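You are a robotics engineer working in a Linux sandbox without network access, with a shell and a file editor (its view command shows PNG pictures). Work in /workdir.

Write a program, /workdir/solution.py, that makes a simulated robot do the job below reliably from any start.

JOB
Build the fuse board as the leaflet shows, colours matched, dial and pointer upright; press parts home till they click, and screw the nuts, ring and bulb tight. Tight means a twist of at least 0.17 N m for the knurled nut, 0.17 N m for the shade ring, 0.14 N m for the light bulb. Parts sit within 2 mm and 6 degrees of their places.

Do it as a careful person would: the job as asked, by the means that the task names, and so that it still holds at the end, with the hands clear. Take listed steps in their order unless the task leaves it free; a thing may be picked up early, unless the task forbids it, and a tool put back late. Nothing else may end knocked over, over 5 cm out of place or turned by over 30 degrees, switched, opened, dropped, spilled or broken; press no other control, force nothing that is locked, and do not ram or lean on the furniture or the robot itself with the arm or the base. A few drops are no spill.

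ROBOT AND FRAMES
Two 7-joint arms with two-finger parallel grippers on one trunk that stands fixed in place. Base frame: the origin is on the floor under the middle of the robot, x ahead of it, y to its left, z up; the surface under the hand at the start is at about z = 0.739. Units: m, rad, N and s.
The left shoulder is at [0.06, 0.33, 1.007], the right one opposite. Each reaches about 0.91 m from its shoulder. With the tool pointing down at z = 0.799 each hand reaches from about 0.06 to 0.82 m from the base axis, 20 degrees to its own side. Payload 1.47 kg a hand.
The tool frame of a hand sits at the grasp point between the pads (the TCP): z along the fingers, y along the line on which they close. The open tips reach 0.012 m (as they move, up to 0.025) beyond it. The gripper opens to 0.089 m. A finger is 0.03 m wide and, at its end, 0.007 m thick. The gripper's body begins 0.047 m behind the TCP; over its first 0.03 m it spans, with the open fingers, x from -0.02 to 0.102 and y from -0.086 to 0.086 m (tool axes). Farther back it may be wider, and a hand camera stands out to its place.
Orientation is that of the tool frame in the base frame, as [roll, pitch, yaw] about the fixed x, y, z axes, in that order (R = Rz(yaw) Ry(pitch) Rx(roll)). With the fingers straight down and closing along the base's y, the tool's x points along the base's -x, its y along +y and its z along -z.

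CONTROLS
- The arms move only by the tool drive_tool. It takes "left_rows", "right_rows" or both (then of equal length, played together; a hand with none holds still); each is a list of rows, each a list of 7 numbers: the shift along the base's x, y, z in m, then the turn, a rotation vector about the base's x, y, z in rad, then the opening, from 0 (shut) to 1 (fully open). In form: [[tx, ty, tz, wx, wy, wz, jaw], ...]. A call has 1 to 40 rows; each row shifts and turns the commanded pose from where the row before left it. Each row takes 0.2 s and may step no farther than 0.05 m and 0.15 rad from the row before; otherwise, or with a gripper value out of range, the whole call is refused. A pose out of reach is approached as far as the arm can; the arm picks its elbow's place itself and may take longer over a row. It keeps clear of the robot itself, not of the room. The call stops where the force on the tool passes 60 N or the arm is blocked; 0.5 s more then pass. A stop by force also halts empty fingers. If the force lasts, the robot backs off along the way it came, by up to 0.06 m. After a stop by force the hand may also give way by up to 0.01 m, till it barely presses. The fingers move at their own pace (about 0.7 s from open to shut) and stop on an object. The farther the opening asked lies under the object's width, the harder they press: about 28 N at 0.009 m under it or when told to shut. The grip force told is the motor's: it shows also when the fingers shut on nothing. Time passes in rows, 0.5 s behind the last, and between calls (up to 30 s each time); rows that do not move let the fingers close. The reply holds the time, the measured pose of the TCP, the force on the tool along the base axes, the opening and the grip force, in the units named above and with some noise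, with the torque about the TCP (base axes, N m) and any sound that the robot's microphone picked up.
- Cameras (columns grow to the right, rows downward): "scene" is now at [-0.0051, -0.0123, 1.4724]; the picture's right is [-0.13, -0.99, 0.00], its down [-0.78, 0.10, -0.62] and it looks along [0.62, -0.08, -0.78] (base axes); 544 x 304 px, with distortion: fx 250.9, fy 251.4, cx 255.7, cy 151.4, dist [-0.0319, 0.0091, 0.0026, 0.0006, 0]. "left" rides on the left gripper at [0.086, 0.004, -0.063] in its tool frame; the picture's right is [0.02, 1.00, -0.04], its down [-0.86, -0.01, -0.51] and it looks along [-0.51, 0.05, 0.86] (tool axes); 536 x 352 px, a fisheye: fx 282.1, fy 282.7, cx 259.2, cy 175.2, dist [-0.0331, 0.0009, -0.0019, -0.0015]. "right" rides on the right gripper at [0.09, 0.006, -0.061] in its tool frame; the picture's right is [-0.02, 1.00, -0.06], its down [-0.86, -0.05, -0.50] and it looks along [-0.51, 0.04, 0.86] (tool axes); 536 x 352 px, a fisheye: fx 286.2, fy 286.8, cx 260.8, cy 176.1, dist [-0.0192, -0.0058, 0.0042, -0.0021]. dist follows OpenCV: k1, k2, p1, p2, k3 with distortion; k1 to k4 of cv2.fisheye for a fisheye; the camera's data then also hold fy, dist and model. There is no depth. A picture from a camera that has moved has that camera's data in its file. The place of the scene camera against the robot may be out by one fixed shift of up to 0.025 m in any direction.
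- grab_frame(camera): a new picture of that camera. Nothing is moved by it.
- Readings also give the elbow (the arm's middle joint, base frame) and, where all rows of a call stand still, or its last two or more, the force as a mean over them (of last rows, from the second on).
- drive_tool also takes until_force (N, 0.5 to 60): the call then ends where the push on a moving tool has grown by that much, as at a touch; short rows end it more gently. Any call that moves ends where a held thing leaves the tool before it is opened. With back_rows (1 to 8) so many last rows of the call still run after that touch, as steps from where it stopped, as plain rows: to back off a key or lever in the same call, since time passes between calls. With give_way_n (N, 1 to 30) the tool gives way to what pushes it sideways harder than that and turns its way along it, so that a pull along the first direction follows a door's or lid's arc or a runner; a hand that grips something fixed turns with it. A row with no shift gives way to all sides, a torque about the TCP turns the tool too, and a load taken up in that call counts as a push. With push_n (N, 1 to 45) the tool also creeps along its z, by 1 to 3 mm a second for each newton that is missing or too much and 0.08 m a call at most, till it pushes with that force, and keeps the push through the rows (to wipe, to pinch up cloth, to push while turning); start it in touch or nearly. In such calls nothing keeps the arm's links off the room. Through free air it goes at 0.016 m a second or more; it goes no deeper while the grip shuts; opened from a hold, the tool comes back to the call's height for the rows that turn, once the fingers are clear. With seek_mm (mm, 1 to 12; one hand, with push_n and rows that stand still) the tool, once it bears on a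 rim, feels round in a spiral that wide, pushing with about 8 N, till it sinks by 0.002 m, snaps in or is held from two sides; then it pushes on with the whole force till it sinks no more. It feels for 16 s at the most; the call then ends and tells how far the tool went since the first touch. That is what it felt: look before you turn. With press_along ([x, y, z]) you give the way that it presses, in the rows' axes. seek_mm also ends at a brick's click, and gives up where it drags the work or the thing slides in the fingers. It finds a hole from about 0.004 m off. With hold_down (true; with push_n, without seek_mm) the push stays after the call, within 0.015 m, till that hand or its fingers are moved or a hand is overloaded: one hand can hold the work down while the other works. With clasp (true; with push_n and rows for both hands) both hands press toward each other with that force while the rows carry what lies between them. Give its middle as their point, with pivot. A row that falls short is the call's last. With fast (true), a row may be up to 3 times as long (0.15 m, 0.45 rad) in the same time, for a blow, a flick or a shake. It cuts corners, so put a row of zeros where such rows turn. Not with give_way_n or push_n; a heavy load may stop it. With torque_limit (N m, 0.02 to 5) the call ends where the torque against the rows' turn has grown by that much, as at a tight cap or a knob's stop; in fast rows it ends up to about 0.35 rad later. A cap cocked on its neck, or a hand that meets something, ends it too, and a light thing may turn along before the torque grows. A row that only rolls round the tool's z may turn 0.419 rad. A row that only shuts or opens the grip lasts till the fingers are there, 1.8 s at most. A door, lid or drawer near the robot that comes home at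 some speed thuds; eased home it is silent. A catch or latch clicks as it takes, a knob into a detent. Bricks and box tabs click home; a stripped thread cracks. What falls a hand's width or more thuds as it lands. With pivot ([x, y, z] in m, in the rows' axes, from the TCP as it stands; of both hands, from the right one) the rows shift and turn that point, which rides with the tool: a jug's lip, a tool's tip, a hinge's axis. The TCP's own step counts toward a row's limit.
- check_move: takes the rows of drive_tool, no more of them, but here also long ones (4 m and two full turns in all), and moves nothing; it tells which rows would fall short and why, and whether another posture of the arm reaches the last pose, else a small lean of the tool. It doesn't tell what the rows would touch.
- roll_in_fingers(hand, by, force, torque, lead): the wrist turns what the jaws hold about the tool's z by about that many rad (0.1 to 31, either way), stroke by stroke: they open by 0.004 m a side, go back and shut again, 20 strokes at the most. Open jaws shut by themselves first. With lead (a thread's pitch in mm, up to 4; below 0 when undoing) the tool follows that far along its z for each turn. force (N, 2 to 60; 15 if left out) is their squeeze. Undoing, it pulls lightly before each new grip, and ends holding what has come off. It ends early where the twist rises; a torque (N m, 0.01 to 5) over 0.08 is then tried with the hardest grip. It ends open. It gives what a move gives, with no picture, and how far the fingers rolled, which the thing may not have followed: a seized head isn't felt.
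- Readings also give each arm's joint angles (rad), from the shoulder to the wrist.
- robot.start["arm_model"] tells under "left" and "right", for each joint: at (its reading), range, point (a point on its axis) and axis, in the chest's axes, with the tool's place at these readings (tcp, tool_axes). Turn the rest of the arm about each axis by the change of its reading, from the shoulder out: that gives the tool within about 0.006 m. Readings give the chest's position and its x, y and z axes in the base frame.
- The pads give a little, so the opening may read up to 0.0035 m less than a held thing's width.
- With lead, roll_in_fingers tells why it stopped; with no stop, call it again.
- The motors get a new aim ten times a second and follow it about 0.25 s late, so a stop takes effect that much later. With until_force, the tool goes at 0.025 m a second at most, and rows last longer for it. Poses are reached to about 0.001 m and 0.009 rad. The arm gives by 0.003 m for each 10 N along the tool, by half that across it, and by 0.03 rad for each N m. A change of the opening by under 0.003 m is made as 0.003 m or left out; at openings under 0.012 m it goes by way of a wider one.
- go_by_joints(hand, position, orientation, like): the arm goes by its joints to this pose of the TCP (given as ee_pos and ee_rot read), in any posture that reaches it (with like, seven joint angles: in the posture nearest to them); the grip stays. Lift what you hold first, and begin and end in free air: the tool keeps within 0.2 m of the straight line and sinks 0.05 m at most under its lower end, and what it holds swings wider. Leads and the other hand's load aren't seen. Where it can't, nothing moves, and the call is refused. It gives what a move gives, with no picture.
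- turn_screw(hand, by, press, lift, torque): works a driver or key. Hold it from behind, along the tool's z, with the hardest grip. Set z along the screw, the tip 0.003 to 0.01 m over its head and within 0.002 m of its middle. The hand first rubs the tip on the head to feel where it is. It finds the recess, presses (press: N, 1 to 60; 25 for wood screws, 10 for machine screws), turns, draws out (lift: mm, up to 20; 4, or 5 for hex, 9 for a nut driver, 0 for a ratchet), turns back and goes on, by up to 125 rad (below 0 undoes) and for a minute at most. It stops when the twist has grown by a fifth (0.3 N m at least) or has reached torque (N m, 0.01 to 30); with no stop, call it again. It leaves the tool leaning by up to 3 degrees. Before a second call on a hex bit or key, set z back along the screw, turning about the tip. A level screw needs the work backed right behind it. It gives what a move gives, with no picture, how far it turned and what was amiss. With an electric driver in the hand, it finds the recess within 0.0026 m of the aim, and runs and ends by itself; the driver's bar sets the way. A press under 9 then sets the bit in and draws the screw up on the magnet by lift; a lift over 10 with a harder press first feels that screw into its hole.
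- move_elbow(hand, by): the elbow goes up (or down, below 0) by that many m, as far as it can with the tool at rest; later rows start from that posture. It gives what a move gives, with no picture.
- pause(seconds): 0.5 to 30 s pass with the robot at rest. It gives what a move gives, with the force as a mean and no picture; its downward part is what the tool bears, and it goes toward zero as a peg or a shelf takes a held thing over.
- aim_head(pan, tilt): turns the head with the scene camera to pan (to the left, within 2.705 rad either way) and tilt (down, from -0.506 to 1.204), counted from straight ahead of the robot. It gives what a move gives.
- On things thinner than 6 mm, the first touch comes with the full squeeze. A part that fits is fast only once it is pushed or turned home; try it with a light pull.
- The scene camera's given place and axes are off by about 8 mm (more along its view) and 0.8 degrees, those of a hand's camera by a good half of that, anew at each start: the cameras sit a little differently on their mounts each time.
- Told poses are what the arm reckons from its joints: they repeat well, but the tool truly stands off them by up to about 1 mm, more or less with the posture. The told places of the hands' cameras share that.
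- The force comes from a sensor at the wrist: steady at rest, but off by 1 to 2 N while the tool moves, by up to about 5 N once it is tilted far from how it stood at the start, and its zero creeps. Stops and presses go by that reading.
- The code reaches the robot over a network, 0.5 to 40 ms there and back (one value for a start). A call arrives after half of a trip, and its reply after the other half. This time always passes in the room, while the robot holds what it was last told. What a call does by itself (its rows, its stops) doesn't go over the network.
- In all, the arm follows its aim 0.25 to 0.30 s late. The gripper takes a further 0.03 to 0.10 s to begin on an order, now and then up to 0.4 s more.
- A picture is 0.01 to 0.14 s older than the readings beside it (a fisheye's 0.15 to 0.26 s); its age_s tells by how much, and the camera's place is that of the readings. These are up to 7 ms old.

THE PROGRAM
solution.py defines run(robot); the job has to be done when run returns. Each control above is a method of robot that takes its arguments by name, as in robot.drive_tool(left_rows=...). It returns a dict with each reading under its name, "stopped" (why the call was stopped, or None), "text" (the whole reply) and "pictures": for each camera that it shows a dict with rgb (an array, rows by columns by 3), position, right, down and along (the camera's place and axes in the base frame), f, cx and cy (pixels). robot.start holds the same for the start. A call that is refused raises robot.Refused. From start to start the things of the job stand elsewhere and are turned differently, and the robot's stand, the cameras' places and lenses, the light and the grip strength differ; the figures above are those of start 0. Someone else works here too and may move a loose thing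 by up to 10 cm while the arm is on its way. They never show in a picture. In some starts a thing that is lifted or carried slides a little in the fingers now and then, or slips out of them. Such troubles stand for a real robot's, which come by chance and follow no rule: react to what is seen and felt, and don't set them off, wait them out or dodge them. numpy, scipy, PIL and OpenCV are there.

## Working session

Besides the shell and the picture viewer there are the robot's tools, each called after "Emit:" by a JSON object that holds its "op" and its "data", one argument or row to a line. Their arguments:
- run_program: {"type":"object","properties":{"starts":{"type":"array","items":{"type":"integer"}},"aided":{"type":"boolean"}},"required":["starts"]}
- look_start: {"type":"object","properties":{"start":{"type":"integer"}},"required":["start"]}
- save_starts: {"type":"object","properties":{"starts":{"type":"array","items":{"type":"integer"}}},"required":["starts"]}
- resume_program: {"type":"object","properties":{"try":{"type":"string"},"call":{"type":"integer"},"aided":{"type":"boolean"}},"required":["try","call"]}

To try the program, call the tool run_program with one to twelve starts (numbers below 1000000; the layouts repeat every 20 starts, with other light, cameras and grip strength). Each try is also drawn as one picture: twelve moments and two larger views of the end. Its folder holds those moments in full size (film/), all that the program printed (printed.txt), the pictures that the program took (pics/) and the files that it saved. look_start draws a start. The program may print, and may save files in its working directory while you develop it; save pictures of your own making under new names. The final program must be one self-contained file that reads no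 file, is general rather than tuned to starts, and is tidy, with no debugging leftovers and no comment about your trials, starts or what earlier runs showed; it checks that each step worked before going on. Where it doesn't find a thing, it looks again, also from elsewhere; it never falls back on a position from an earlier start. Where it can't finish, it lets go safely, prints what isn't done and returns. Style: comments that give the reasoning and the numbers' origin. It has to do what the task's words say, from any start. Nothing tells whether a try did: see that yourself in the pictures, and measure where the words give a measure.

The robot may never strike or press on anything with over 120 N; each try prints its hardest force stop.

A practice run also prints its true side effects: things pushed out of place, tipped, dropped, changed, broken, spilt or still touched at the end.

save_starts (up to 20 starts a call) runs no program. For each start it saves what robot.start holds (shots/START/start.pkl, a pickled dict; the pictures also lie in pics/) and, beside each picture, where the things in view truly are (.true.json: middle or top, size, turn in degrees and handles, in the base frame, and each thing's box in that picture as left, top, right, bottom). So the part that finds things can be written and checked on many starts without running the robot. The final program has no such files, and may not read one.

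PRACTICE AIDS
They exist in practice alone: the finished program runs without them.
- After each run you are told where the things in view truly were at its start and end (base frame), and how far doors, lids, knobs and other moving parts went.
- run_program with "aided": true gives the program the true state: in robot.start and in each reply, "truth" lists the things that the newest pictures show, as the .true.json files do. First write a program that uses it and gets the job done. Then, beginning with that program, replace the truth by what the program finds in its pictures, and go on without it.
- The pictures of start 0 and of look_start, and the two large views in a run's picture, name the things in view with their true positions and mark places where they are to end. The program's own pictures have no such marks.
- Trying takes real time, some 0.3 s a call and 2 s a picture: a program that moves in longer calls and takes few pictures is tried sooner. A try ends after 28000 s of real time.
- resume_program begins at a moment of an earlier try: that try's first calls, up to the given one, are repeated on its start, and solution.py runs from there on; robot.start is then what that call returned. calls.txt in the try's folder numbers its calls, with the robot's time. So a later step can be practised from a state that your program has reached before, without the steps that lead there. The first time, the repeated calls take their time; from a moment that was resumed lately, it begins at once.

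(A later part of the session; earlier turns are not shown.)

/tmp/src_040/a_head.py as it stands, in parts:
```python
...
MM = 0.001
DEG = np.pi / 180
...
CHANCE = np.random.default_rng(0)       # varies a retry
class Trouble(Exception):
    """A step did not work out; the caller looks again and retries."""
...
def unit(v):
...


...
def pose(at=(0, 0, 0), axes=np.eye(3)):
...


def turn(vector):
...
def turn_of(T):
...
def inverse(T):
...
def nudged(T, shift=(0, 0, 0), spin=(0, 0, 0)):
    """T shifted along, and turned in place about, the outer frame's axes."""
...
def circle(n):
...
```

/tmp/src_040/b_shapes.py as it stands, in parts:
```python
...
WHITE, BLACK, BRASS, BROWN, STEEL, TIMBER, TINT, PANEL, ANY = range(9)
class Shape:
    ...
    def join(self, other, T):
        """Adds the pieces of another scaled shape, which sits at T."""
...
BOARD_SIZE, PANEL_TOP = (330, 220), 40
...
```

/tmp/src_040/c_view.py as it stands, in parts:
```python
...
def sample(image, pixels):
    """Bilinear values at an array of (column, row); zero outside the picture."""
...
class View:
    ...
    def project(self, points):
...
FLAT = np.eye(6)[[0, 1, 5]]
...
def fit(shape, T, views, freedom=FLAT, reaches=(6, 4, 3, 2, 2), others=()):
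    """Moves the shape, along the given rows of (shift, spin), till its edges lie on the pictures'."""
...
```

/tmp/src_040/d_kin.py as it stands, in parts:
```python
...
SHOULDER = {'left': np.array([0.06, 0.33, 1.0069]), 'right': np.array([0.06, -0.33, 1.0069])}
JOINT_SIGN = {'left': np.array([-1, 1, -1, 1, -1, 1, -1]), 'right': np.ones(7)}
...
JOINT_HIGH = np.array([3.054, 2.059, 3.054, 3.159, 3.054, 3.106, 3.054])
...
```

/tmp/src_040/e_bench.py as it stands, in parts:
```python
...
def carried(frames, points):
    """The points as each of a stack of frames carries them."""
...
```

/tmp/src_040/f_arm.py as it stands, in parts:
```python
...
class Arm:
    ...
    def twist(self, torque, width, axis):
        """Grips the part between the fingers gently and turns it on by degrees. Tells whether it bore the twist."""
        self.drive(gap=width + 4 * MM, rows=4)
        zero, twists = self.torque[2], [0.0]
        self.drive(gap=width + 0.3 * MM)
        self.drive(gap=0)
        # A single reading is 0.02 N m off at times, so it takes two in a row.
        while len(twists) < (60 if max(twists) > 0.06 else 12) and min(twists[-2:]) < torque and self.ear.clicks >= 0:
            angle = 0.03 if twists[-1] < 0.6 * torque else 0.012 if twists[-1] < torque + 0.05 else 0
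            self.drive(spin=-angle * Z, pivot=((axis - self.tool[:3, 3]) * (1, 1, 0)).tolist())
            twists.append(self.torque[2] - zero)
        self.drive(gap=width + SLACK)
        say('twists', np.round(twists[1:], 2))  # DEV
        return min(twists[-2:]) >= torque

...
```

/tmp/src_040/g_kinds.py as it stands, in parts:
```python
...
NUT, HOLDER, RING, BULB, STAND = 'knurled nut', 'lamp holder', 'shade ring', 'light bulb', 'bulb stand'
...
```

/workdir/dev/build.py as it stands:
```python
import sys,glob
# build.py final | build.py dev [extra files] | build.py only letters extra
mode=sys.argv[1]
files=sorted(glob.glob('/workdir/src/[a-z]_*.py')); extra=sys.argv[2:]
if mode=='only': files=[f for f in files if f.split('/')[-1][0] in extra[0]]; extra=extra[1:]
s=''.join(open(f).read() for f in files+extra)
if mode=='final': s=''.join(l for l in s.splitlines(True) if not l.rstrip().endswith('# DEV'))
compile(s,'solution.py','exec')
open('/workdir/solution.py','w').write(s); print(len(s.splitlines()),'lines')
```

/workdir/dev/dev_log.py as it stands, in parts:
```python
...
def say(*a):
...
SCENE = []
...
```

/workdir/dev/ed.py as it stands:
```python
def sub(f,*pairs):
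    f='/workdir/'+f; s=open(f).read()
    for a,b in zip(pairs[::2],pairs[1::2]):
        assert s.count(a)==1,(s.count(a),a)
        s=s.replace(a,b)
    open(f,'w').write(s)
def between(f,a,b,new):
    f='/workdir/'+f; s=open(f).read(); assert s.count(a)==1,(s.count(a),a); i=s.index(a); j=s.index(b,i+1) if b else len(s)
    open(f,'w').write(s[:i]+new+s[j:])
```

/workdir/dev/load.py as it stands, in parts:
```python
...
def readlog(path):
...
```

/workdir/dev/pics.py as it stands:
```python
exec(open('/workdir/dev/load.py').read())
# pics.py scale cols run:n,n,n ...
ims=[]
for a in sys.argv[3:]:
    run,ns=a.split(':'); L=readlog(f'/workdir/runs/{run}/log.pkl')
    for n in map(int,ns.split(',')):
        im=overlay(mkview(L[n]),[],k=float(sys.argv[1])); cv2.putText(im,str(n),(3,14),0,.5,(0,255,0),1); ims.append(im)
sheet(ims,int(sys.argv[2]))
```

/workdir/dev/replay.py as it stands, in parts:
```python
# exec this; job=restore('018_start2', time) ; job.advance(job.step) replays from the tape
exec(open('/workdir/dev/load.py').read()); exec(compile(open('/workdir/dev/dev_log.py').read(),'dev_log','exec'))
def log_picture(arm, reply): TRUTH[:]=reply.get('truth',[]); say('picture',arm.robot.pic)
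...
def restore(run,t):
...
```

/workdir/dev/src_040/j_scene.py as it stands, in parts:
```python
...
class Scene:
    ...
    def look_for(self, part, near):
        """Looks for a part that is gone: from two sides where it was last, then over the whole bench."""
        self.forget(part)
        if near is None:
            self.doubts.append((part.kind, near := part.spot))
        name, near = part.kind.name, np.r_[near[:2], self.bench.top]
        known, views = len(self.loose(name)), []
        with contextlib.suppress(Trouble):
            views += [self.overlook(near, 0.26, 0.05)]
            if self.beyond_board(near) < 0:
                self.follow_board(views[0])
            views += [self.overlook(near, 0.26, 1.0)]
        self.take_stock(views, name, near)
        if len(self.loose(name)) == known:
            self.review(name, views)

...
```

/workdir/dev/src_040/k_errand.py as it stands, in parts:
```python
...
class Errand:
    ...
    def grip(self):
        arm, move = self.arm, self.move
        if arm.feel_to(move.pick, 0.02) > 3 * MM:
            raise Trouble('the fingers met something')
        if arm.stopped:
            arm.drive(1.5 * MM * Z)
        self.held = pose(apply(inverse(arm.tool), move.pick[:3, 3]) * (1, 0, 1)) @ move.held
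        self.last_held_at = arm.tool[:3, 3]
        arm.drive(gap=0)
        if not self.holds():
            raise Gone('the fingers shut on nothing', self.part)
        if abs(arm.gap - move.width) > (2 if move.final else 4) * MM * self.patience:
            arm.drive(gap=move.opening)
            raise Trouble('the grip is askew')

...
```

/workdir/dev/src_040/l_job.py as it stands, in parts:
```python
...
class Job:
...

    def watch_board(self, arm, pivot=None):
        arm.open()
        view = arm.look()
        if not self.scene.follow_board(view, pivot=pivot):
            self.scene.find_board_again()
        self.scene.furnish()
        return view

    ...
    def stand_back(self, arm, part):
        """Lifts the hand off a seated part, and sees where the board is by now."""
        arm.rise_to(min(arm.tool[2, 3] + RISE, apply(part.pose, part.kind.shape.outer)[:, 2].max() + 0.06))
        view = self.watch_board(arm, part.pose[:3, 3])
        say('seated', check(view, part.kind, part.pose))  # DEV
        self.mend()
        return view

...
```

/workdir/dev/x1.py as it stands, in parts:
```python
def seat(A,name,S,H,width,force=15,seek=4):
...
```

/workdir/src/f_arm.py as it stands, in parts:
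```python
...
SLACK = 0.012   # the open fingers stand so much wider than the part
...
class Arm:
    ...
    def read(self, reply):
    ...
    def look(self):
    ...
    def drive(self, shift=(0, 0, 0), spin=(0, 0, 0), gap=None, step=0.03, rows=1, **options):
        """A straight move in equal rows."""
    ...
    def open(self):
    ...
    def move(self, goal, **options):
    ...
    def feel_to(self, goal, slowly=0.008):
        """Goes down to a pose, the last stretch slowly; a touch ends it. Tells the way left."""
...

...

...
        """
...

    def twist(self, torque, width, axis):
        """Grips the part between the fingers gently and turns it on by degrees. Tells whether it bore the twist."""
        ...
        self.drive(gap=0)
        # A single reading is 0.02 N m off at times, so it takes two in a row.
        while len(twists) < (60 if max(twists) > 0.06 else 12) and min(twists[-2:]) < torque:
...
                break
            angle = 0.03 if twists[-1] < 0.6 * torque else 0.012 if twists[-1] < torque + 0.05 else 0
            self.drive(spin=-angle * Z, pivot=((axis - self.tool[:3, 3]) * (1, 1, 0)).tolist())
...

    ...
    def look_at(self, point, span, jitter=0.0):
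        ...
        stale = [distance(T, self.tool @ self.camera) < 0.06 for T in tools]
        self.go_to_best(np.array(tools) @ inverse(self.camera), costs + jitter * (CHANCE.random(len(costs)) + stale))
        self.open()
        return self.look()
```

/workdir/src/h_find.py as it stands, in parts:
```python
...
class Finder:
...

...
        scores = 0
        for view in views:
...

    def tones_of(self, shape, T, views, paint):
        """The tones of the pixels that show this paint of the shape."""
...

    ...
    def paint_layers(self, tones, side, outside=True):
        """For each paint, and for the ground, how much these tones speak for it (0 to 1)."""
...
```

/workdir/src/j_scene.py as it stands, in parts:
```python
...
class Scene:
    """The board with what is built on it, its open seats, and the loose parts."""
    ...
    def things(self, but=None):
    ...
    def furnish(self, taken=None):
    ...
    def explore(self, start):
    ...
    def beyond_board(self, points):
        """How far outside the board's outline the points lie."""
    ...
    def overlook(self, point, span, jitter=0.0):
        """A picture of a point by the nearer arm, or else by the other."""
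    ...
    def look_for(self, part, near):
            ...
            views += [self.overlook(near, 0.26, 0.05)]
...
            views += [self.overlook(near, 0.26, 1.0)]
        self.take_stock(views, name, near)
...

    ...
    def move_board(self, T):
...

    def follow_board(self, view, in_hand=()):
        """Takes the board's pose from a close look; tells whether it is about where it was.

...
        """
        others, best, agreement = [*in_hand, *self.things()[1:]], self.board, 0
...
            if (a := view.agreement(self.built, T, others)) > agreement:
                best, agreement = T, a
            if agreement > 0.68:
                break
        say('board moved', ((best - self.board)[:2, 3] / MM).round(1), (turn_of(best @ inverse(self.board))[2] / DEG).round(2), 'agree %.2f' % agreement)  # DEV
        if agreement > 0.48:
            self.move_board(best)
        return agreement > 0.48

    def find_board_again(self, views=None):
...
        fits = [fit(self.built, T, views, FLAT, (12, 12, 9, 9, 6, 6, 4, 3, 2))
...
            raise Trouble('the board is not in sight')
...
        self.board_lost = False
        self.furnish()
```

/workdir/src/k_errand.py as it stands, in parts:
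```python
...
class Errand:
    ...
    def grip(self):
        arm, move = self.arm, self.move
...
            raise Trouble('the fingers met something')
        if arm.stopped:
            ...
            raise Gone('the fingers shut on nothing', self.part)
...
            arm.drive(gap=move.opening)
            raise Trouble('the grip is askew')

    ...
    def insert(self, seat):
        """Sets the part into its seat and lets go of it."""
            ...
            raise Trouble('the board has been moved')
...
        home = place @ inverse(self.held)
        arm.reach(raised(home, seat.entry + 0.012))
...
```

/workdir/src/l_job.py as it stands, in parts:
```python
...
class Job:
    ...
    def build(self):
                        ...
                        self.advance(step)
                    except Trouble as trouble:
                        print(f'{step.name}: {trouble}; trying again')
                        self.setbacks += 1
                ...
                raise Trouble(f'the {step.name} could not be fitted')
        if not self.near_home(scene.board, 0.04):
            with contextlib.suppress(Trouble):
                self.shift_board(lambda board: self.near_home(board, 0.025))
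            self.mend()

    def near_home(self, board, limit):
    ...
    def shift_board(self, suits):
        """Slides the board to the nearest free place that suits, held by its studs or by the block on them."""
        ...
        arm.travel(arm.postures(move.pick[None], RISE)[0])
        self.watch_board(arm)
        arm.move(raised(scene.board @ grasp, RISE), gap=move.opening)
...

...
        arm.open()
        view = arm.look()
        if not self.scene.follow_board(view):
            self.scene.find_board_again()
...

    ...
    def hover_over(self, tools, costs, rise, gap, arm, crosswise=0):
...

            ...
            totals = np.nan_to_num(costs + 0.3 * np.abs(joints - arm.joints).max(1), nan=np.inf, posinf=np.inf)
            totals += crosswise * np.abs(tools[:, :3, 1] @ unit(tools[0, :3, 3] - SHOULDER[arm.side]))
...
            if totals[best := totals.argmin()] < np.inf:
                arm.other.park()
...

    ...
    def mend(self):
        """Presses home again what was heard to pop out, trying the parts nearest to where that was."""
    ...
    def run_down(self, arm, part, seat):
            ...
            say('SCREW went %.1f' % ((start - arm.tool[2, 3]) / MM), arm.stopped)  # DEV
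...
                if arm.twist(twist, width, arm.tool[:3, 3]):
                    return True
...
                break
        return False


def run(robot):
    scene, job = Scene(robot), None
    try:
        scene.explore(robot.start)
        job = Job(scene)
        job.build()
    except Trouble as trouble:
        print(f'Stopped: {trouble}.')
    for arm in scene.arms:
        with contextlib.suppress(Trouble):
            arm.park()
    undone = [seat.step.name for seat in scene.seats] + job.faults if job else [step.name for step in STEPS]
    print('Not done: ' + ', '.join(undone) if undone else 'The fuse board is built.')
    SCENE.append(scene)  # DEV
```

```bash
cd /workdir/dev && cat > /tmp/e1.py <<'EOF'
import sys; sys.path.insert(0,'/workdir/dev')
from ed import *
sub('src/f_arm.py',
'''    def twist(self, torque, width, axis):''',
'''    def winding(self, wanted):
        """How far the wrist has to roll back to have this much left to turn clockwise.

        Driven past its stop, it would swing the elbow out instead and drag the work along.
        """
        return max(0, self.joints[6] * JOINT_SIGN[self.side][6] + wanted - JOINT_HIGH[6])

    def twist(self, torque, width, axis):''',
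'''        while len(twists) < (60 if max(twists) > 0.06 else 12) and min(twists[-2:]) < torque and self.ear.clicks >= 0:
            angle''',
'''        while len(twists) < (60 if max(twists) > 0.06 else 12) and min(twists[-2:]) < torque:
            if self.ear.clicks < 0 or self.winding(0.05):
                break
            angle''',
'''(CHANCE.random(len(costs)) + stale))
        return self.look()''',
'''(CHANCE.random(len(costs)) + stale))
        self.open()
        return self.look()''')
sub('src/k_errand.py',
'''        if arm.feel_to(move.pick, 0.02) > 3 * MM:
            raise''',
'''        # A stretched arm jerks, which can pass for a touch; a real one comes again.
        if all(arm.feel_to(move.pick, 0.02) > 3 * MM for _ in range(2)):
            raise''',
'''        if abs(arm.gap - move.width) > (2 if move.final else 4) * MM * self.patience:
''',
'''        # A long part may jam by its corners, which does no harm if it is only carried level.
        wider = 4 * MM * (not move.final and move.pick[2, :3] @ move.drop[2, :3] > 0.99)
        if abs(arm.gap - move.width - wider) > (2 if move.final else 4) * MM * self.patience + wider:
''',
'''        place = scene.board @ place
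''',
'''        place = scene.board @ place @ turn(arm.winding(0.7) * (part.kind.name == NUT) * Z)
''')
sub('src/l_job.py',
'''            totals += crosswise * np.abs(tools[:, :3, 1] @ unit(tools[0, :3, 3] - SHOULDER[arm.side]))
''',
'''            totals += crosswise * np.abs(tools[:, :3, 1] @ unit(tools[0, :3, 3] - SHOULDER[arm.side]))
            totals += 3 * (joints[:, 6] * JOINT_SIGN[arm.side][6] > 2.2)        # no room left for a twist
''',
'''    def watch_board(self, arm, pivot=None):''','''    def watch_board(self, arm):''',
'''follow_board(view, pivot=pivot)''','''follow_board(view)''',
'''self.watch_board(arm, part.pose[:3, 3])''','''self.watch_board(arm)''',
'''            if arm.twist(twist, width, arm.tool[:3, 3]):
                return True
            if arm.tool[2, 3] > start - MM:
                break
        return False
''',
'''            sank = arm.tool[2, 3] < start - MM
            if arm.stopped or not sank:
                arm.drive(spin=arm.winding(1.0) * Z, gap=width + SLACK)
                if arm.twist(twist, width, arm.tool[:3, 3]):
                    return True
            if not sank:
                break
        return False
''',
'''        if not self.near_home(scene.board, 0.04):
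            with contextlib.suppress(Trouble):
                self.shift_board(lambda board: self.near_home(board, 0.025))
''',
'''        if not self.near_home(scene.board, 0.04):
            with contextlib.suppress(Trouble):
                self.shift_board(lambda board: self.near_home(board, 0.025))
            self.mend()
''')
sub('src/h_find.py',
'''    def tones_of(self''',
'''    def find_moved_board(self, board, scale, views):
        """Rough poses near the former one: those whose outline best parts the panel's colour from the rest."""
        rim = circle(48) / np.abs(circle(48)).max(1, keepdims=True) * (*BOARD_SIZE, 0) / 2
        rims = (np.vstack([0.92 * rim, 1.08 * rim]) + PANEL_TOP * Z) * scale * MM
        poses = np.array([nudged(board, shift, yaw * DEG * Z) for yaw in range(-30, 31, 5)
                          for shift in np.mgrid[-12:13, -12:13, 0:1].reshape(3, -1).T * 0.01])
        scores = 0
        for view in views:
            panel = (self.paint_layers(view.tones, view.side)[PANEL] - 0.5) * (view.valid > 0)
            scores += sample(panel, view.project(carried(poses, rims))) @ np.repeat((1, -1), len(rim))
        return poses[np.argsort(scores)[-4:]]

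    def tones_of(self''')
between('src/j_scene.py','    def follow_board(',None,
'''    def follow_board(self, view, in_hand=()):
        """Takes the board's pose from a close look; tells whether it is about where it was.

        A part that feels for its seat may shove it by some millimetres.
        """
        others, best, agreement = [*in_hand, *self.things()[1:]], self.board, 0
        for shift in [0 * X, *0.007 * circle(6)]:
            T = fit(self.built, nudged(self.board, shift), [view], FLAT, (9, 6, 4, 3, 2, 2), others)
            if (a := view.agreement(self.built, T, others)) > agreement:
                best, agreement = T, a
            if agreement > 0.68:
                break
        say('board moved', ((best - self.board)[:2, 3] / MM).round(1), (turn_of(best @ inverse(self.board))[2] / DEG).round(2), 'agree %.2f' % agreement)  # DEV
        if agreement > 0.48:
            self.move_board(best)
        return agreement > 0.48

    def find_board_again(self, views=None):
        self.board_lost = True
        views = views or [self.overlook(self.board[:3, 3], 0.38, jitter) for jitter in (0.1, 0.5)]
        fits = [fit(self.built, T, views, FLAT, (12, 12, 9, 9, 6, 6, 4, 3, 2))
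                for T in (self.board, *self.finder.find_moved_board(self.board, self.scale, views))]
        agreements = np.array([[view.agreement(self.built, T) for view in views] for T in fits])
        best = agreements.sum(1).argmax()
        say('board found again', fits[best][:2, 3], agreements[best].round(2))  # DEV
        if agreements[best].max() < 0.48:
            raise Trouble('the board is not in sight')
        self.move_board(fits[best])
        self.board_lost = False
        self.furnish()
''')
sub('src/j_scene.py',
'''            if self.beyond_board(near) < 0:
                self.follow_board(views[0])
''',
'''            if self.beyond_board(near) < 0 and not self.follow_board(views[0]):
                self.find_board_again()
''')
EOF
python3 /tmp/e1.py && cd /workdir && cat dev/load.py && cat > /tmp/t1.py <<'EOF'
exec(open('/workdir/dev/replay.py').read())
job,step=restore('040_start53',1400); sc=job.scene
pics=readlog('/workdir/runs/040_start53/log.pkl')
def V(i):
    side,reply,rep,err=pics[i]; arm=[a for a in sc.arms if a.side==side][0]; arm.read(rep); return arm.view(reply)
B=sc.board.copy()
for ids in ((103,104),(102,),(105,)):
  for sh,yaw in (((0,0,0),0),((0.05,-0.05,0),0.3),((-0.1,0.08,0),-0.4)):
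    sc.board=nudged(B,sh,yaw*Z); t=time.process_time()
    try: sc.find_board_again([V(i) for i in ids])
    except Trouble as e: print(e)
    print(ids,'cpu %.1f'%(time.process_time()-t))
EOF
python3 /tmp/t1.py
```

```text
import os
os.environ['OPENBLAS_NUM_THREADS']='1'
import glob,pickle,sys,time,json
for _f in sorted(glob.glob('/workdir/src/[a-y]_*.py')): exec(compile(open(_f).read(),_f,'exec'))
np.set_printoptions(precision=4,suppress=True,linewidth=160)
def overlay(view,items,k=3,crop=None,size=None,mask=False):
    im=view.rgb[...,::-1].copy(); im=(255*(im/255)**.75).astype('u1')
    if mask: im[view.valid==0,2]=120
    x0=y0=0
    if crop is not None:
        c=view.project(crop[0]); h=int(crop[1]*view.focal[0]/np.linalg.norm(crop[0]-view.eye))+2
        x0,y0=int(c[0])-h,int(c[1])-h; k=size/(2*h)
        im=cv2.warpAffine(im,np.array([[1,0,-x0],[0,1,-y0]],float),(2*h,2*h)); im=cv2.resize(im,(size,size),interpolation=cv2.INTER_CUBIC)
    else: im=cv2.resize(im,None,fx=k,fy=k,interpolation=cv2.INTER_CUBIC)
    for sh,T in items:
        for p in view.project(view.outline(sh,T)[0]):
            x,y=((p-(x0,y0)+.5)*k-.5).round().astype(int); cv2.circle(im,(int(x),int(y)),1 if k>2.5 else 0,(0,255,0),-1)
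    return im[::-1,::-1].copy()
def sheet(ims,cols,out='/workdir/v/a.png'):
    h=max(i.shape[0] for i in ims); w=max(i.shape[1] for i in ims)
    M=np.zeros((-(-len(ims)//cols)*h,cols*w,3),np.uint8)
    for k,i in enumerate(ims): M[k//cols*h:k//cols*h+i.shape[0],k%cols*w:k%cols*w+i.shape[1]]=i if i.ndim==3 else i[...,None]
    cv2.imwrite(out,M)
def toolpose(rep,n): return pose(rep[n+'_ee_pos'],Rotation.from_euler('xyz',rep[n+'_ee_rot']).as_matrix())
def readlog(path):
    out=[]
    with open(path,'rb') as f:
        while True:
            try: out.append(pickle.load(f))
            except EOFError: return out
def mkview(item):
    side,g,r,err=item; v=View(g['pictures'][side],side,toolpose(r,side),r[side+'_finger_gap'],err); v.truth=g.get('truth',[]); return v
def survey(s):
    L=readlog(glob.glob(f'/workdir/runs/00[89]_start{s}/log.pkl')[0]); vs=[mkview(i) for i in L]; tr={}
    for v in vs:
        for t in v.truth: tr[t['name'],tuple(np.round(t['centre'],2))]=t
    b=[t for t in tr.values() if t['name']=='fuse board'][0]
    return vs,list(tr.values()),pose((*b['centre'][:2],b['foot_top_z'][0]))@turn(b['yaw']*DEG*Z),(b['size'][0]+b['size'][1])/.55
restored (925, 1338.7, 'knurled nut')
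    board found again [0.4064 0.1734] [0.73 0.74]
(103, 104) cpu 4.2
    board found again [0.4064 0.1734] [0.73 0.74]
(103, 104) cpu 3.7
    board found again [0.4064 0.1734] [0.73 0.74]
(103, 104) cpu 3.5
    board found again [0.4049 0.1732] [0.71]
(102,) cpu 2.0
    board found again [0.4049 0.1732] [0.71]
(102,) cpu 2.1
    board found again [0.4049 0.1732] [0.71]
(102,) cpu 1.9
    board found again [0.4062 0.1735] [0.74]
(105,) cpu 2.0
    board found again [0.4062 0.1735] [0.74]
(105,) cpu 1.9
    board found again [0.4062 0.1735] [0.74]
(105,) cpu 2.1
```

```bash
cd /workdir && grep -l Traceback runs/0[2-4]*_start*/printed.txt; cat > /tmp/e2.py <<'EOF'
import sys; sys.path.insert(0,'/workdir/dev')
from ed import *
between('src/l_job.py','def run(robot):',None,
'''def run(robot):
    scene = Scene(robot)
    job = Job(scene)
    try:
        scene.explore(robot.start)
        job.build()
    except Trouble as trouble:
        job.faults.append(str(trouble))
    for finish in (job.free_hands, *(arm.park for arm in scene.arms)):
        with contextlib.suppress(Trouble):
            finish()
    if scene.seats:
        job.faults.append('still to be fitted: ' + ', '.join(seat.step.name for seat in scene.seats))
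    print('Not done: ' + '; '.join(job.faults) if job.faults else 'The fuse board is built.')
    SCENE.append(scene)  # DEV
''')
sub('src/l_job.py',
'''                    except Trouble as trouble:
                        print(f'{step.name}''',
'''                    except (Trouble, ValueError, cv2.error) as trouble:     # a poor picture can also break a fit
                        print(f'{step.name}''')
EOF
python3 /tmp/e2.py; args=""; for d in runs/040_start*; do n=$(grep "FINAL picture" $d/printed.txt | awk '{print $3}'); args="$args $(basename $d):$n"; done; echo $args; python3 dev/pics.py 0.9 4 $args
```

```text
runs/037_start28/printed.txt
040_start20:140 040_start25:107 040_start29:125 040_start34:111 040_start35:105 040_start36:107 040_start37:102 040_start38:139 040_start39:122 040_start53:177
```

View /workdir/v/a.png

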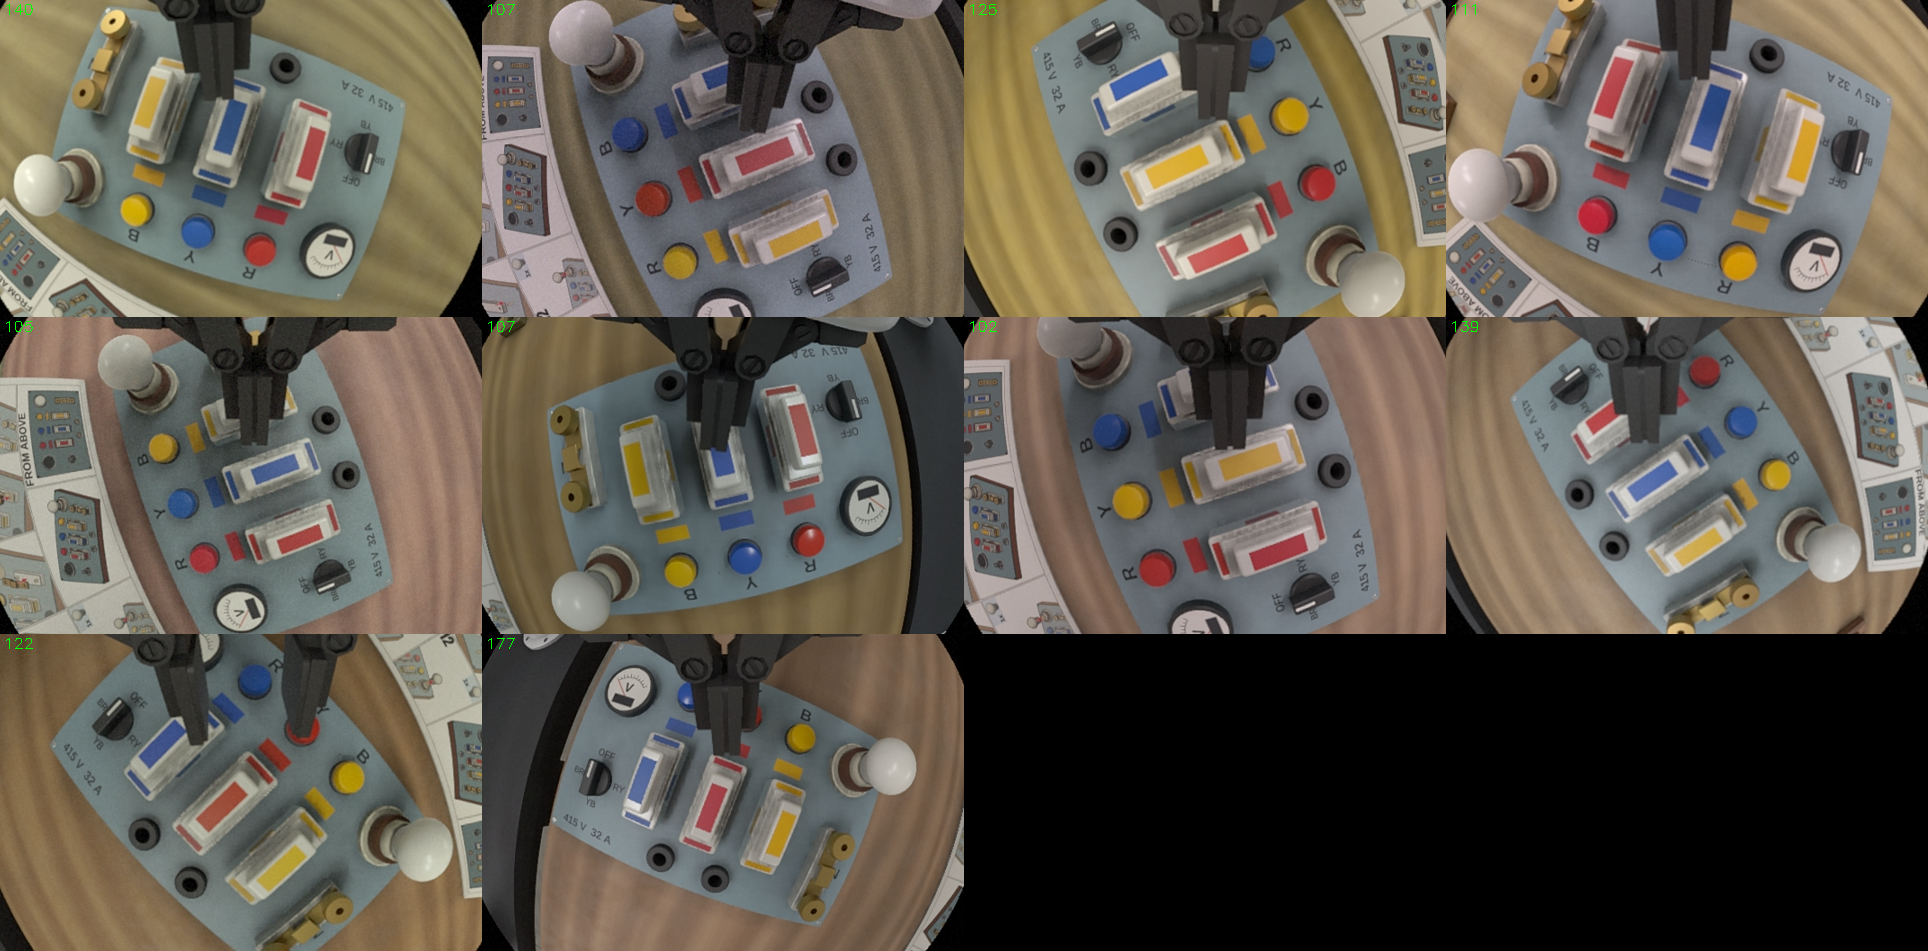

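```bash
cd /workdir && grep -A14 Traceback runs/037_start28/printed.txt | tail -6 | cut -c1-200; python3 dev/build.py dev dev/dev_log.py && python3 -c "import ast;ast.parse(open('solution.py').read())" && cp -r src dev/src_041
```

```text
2622 lines
```

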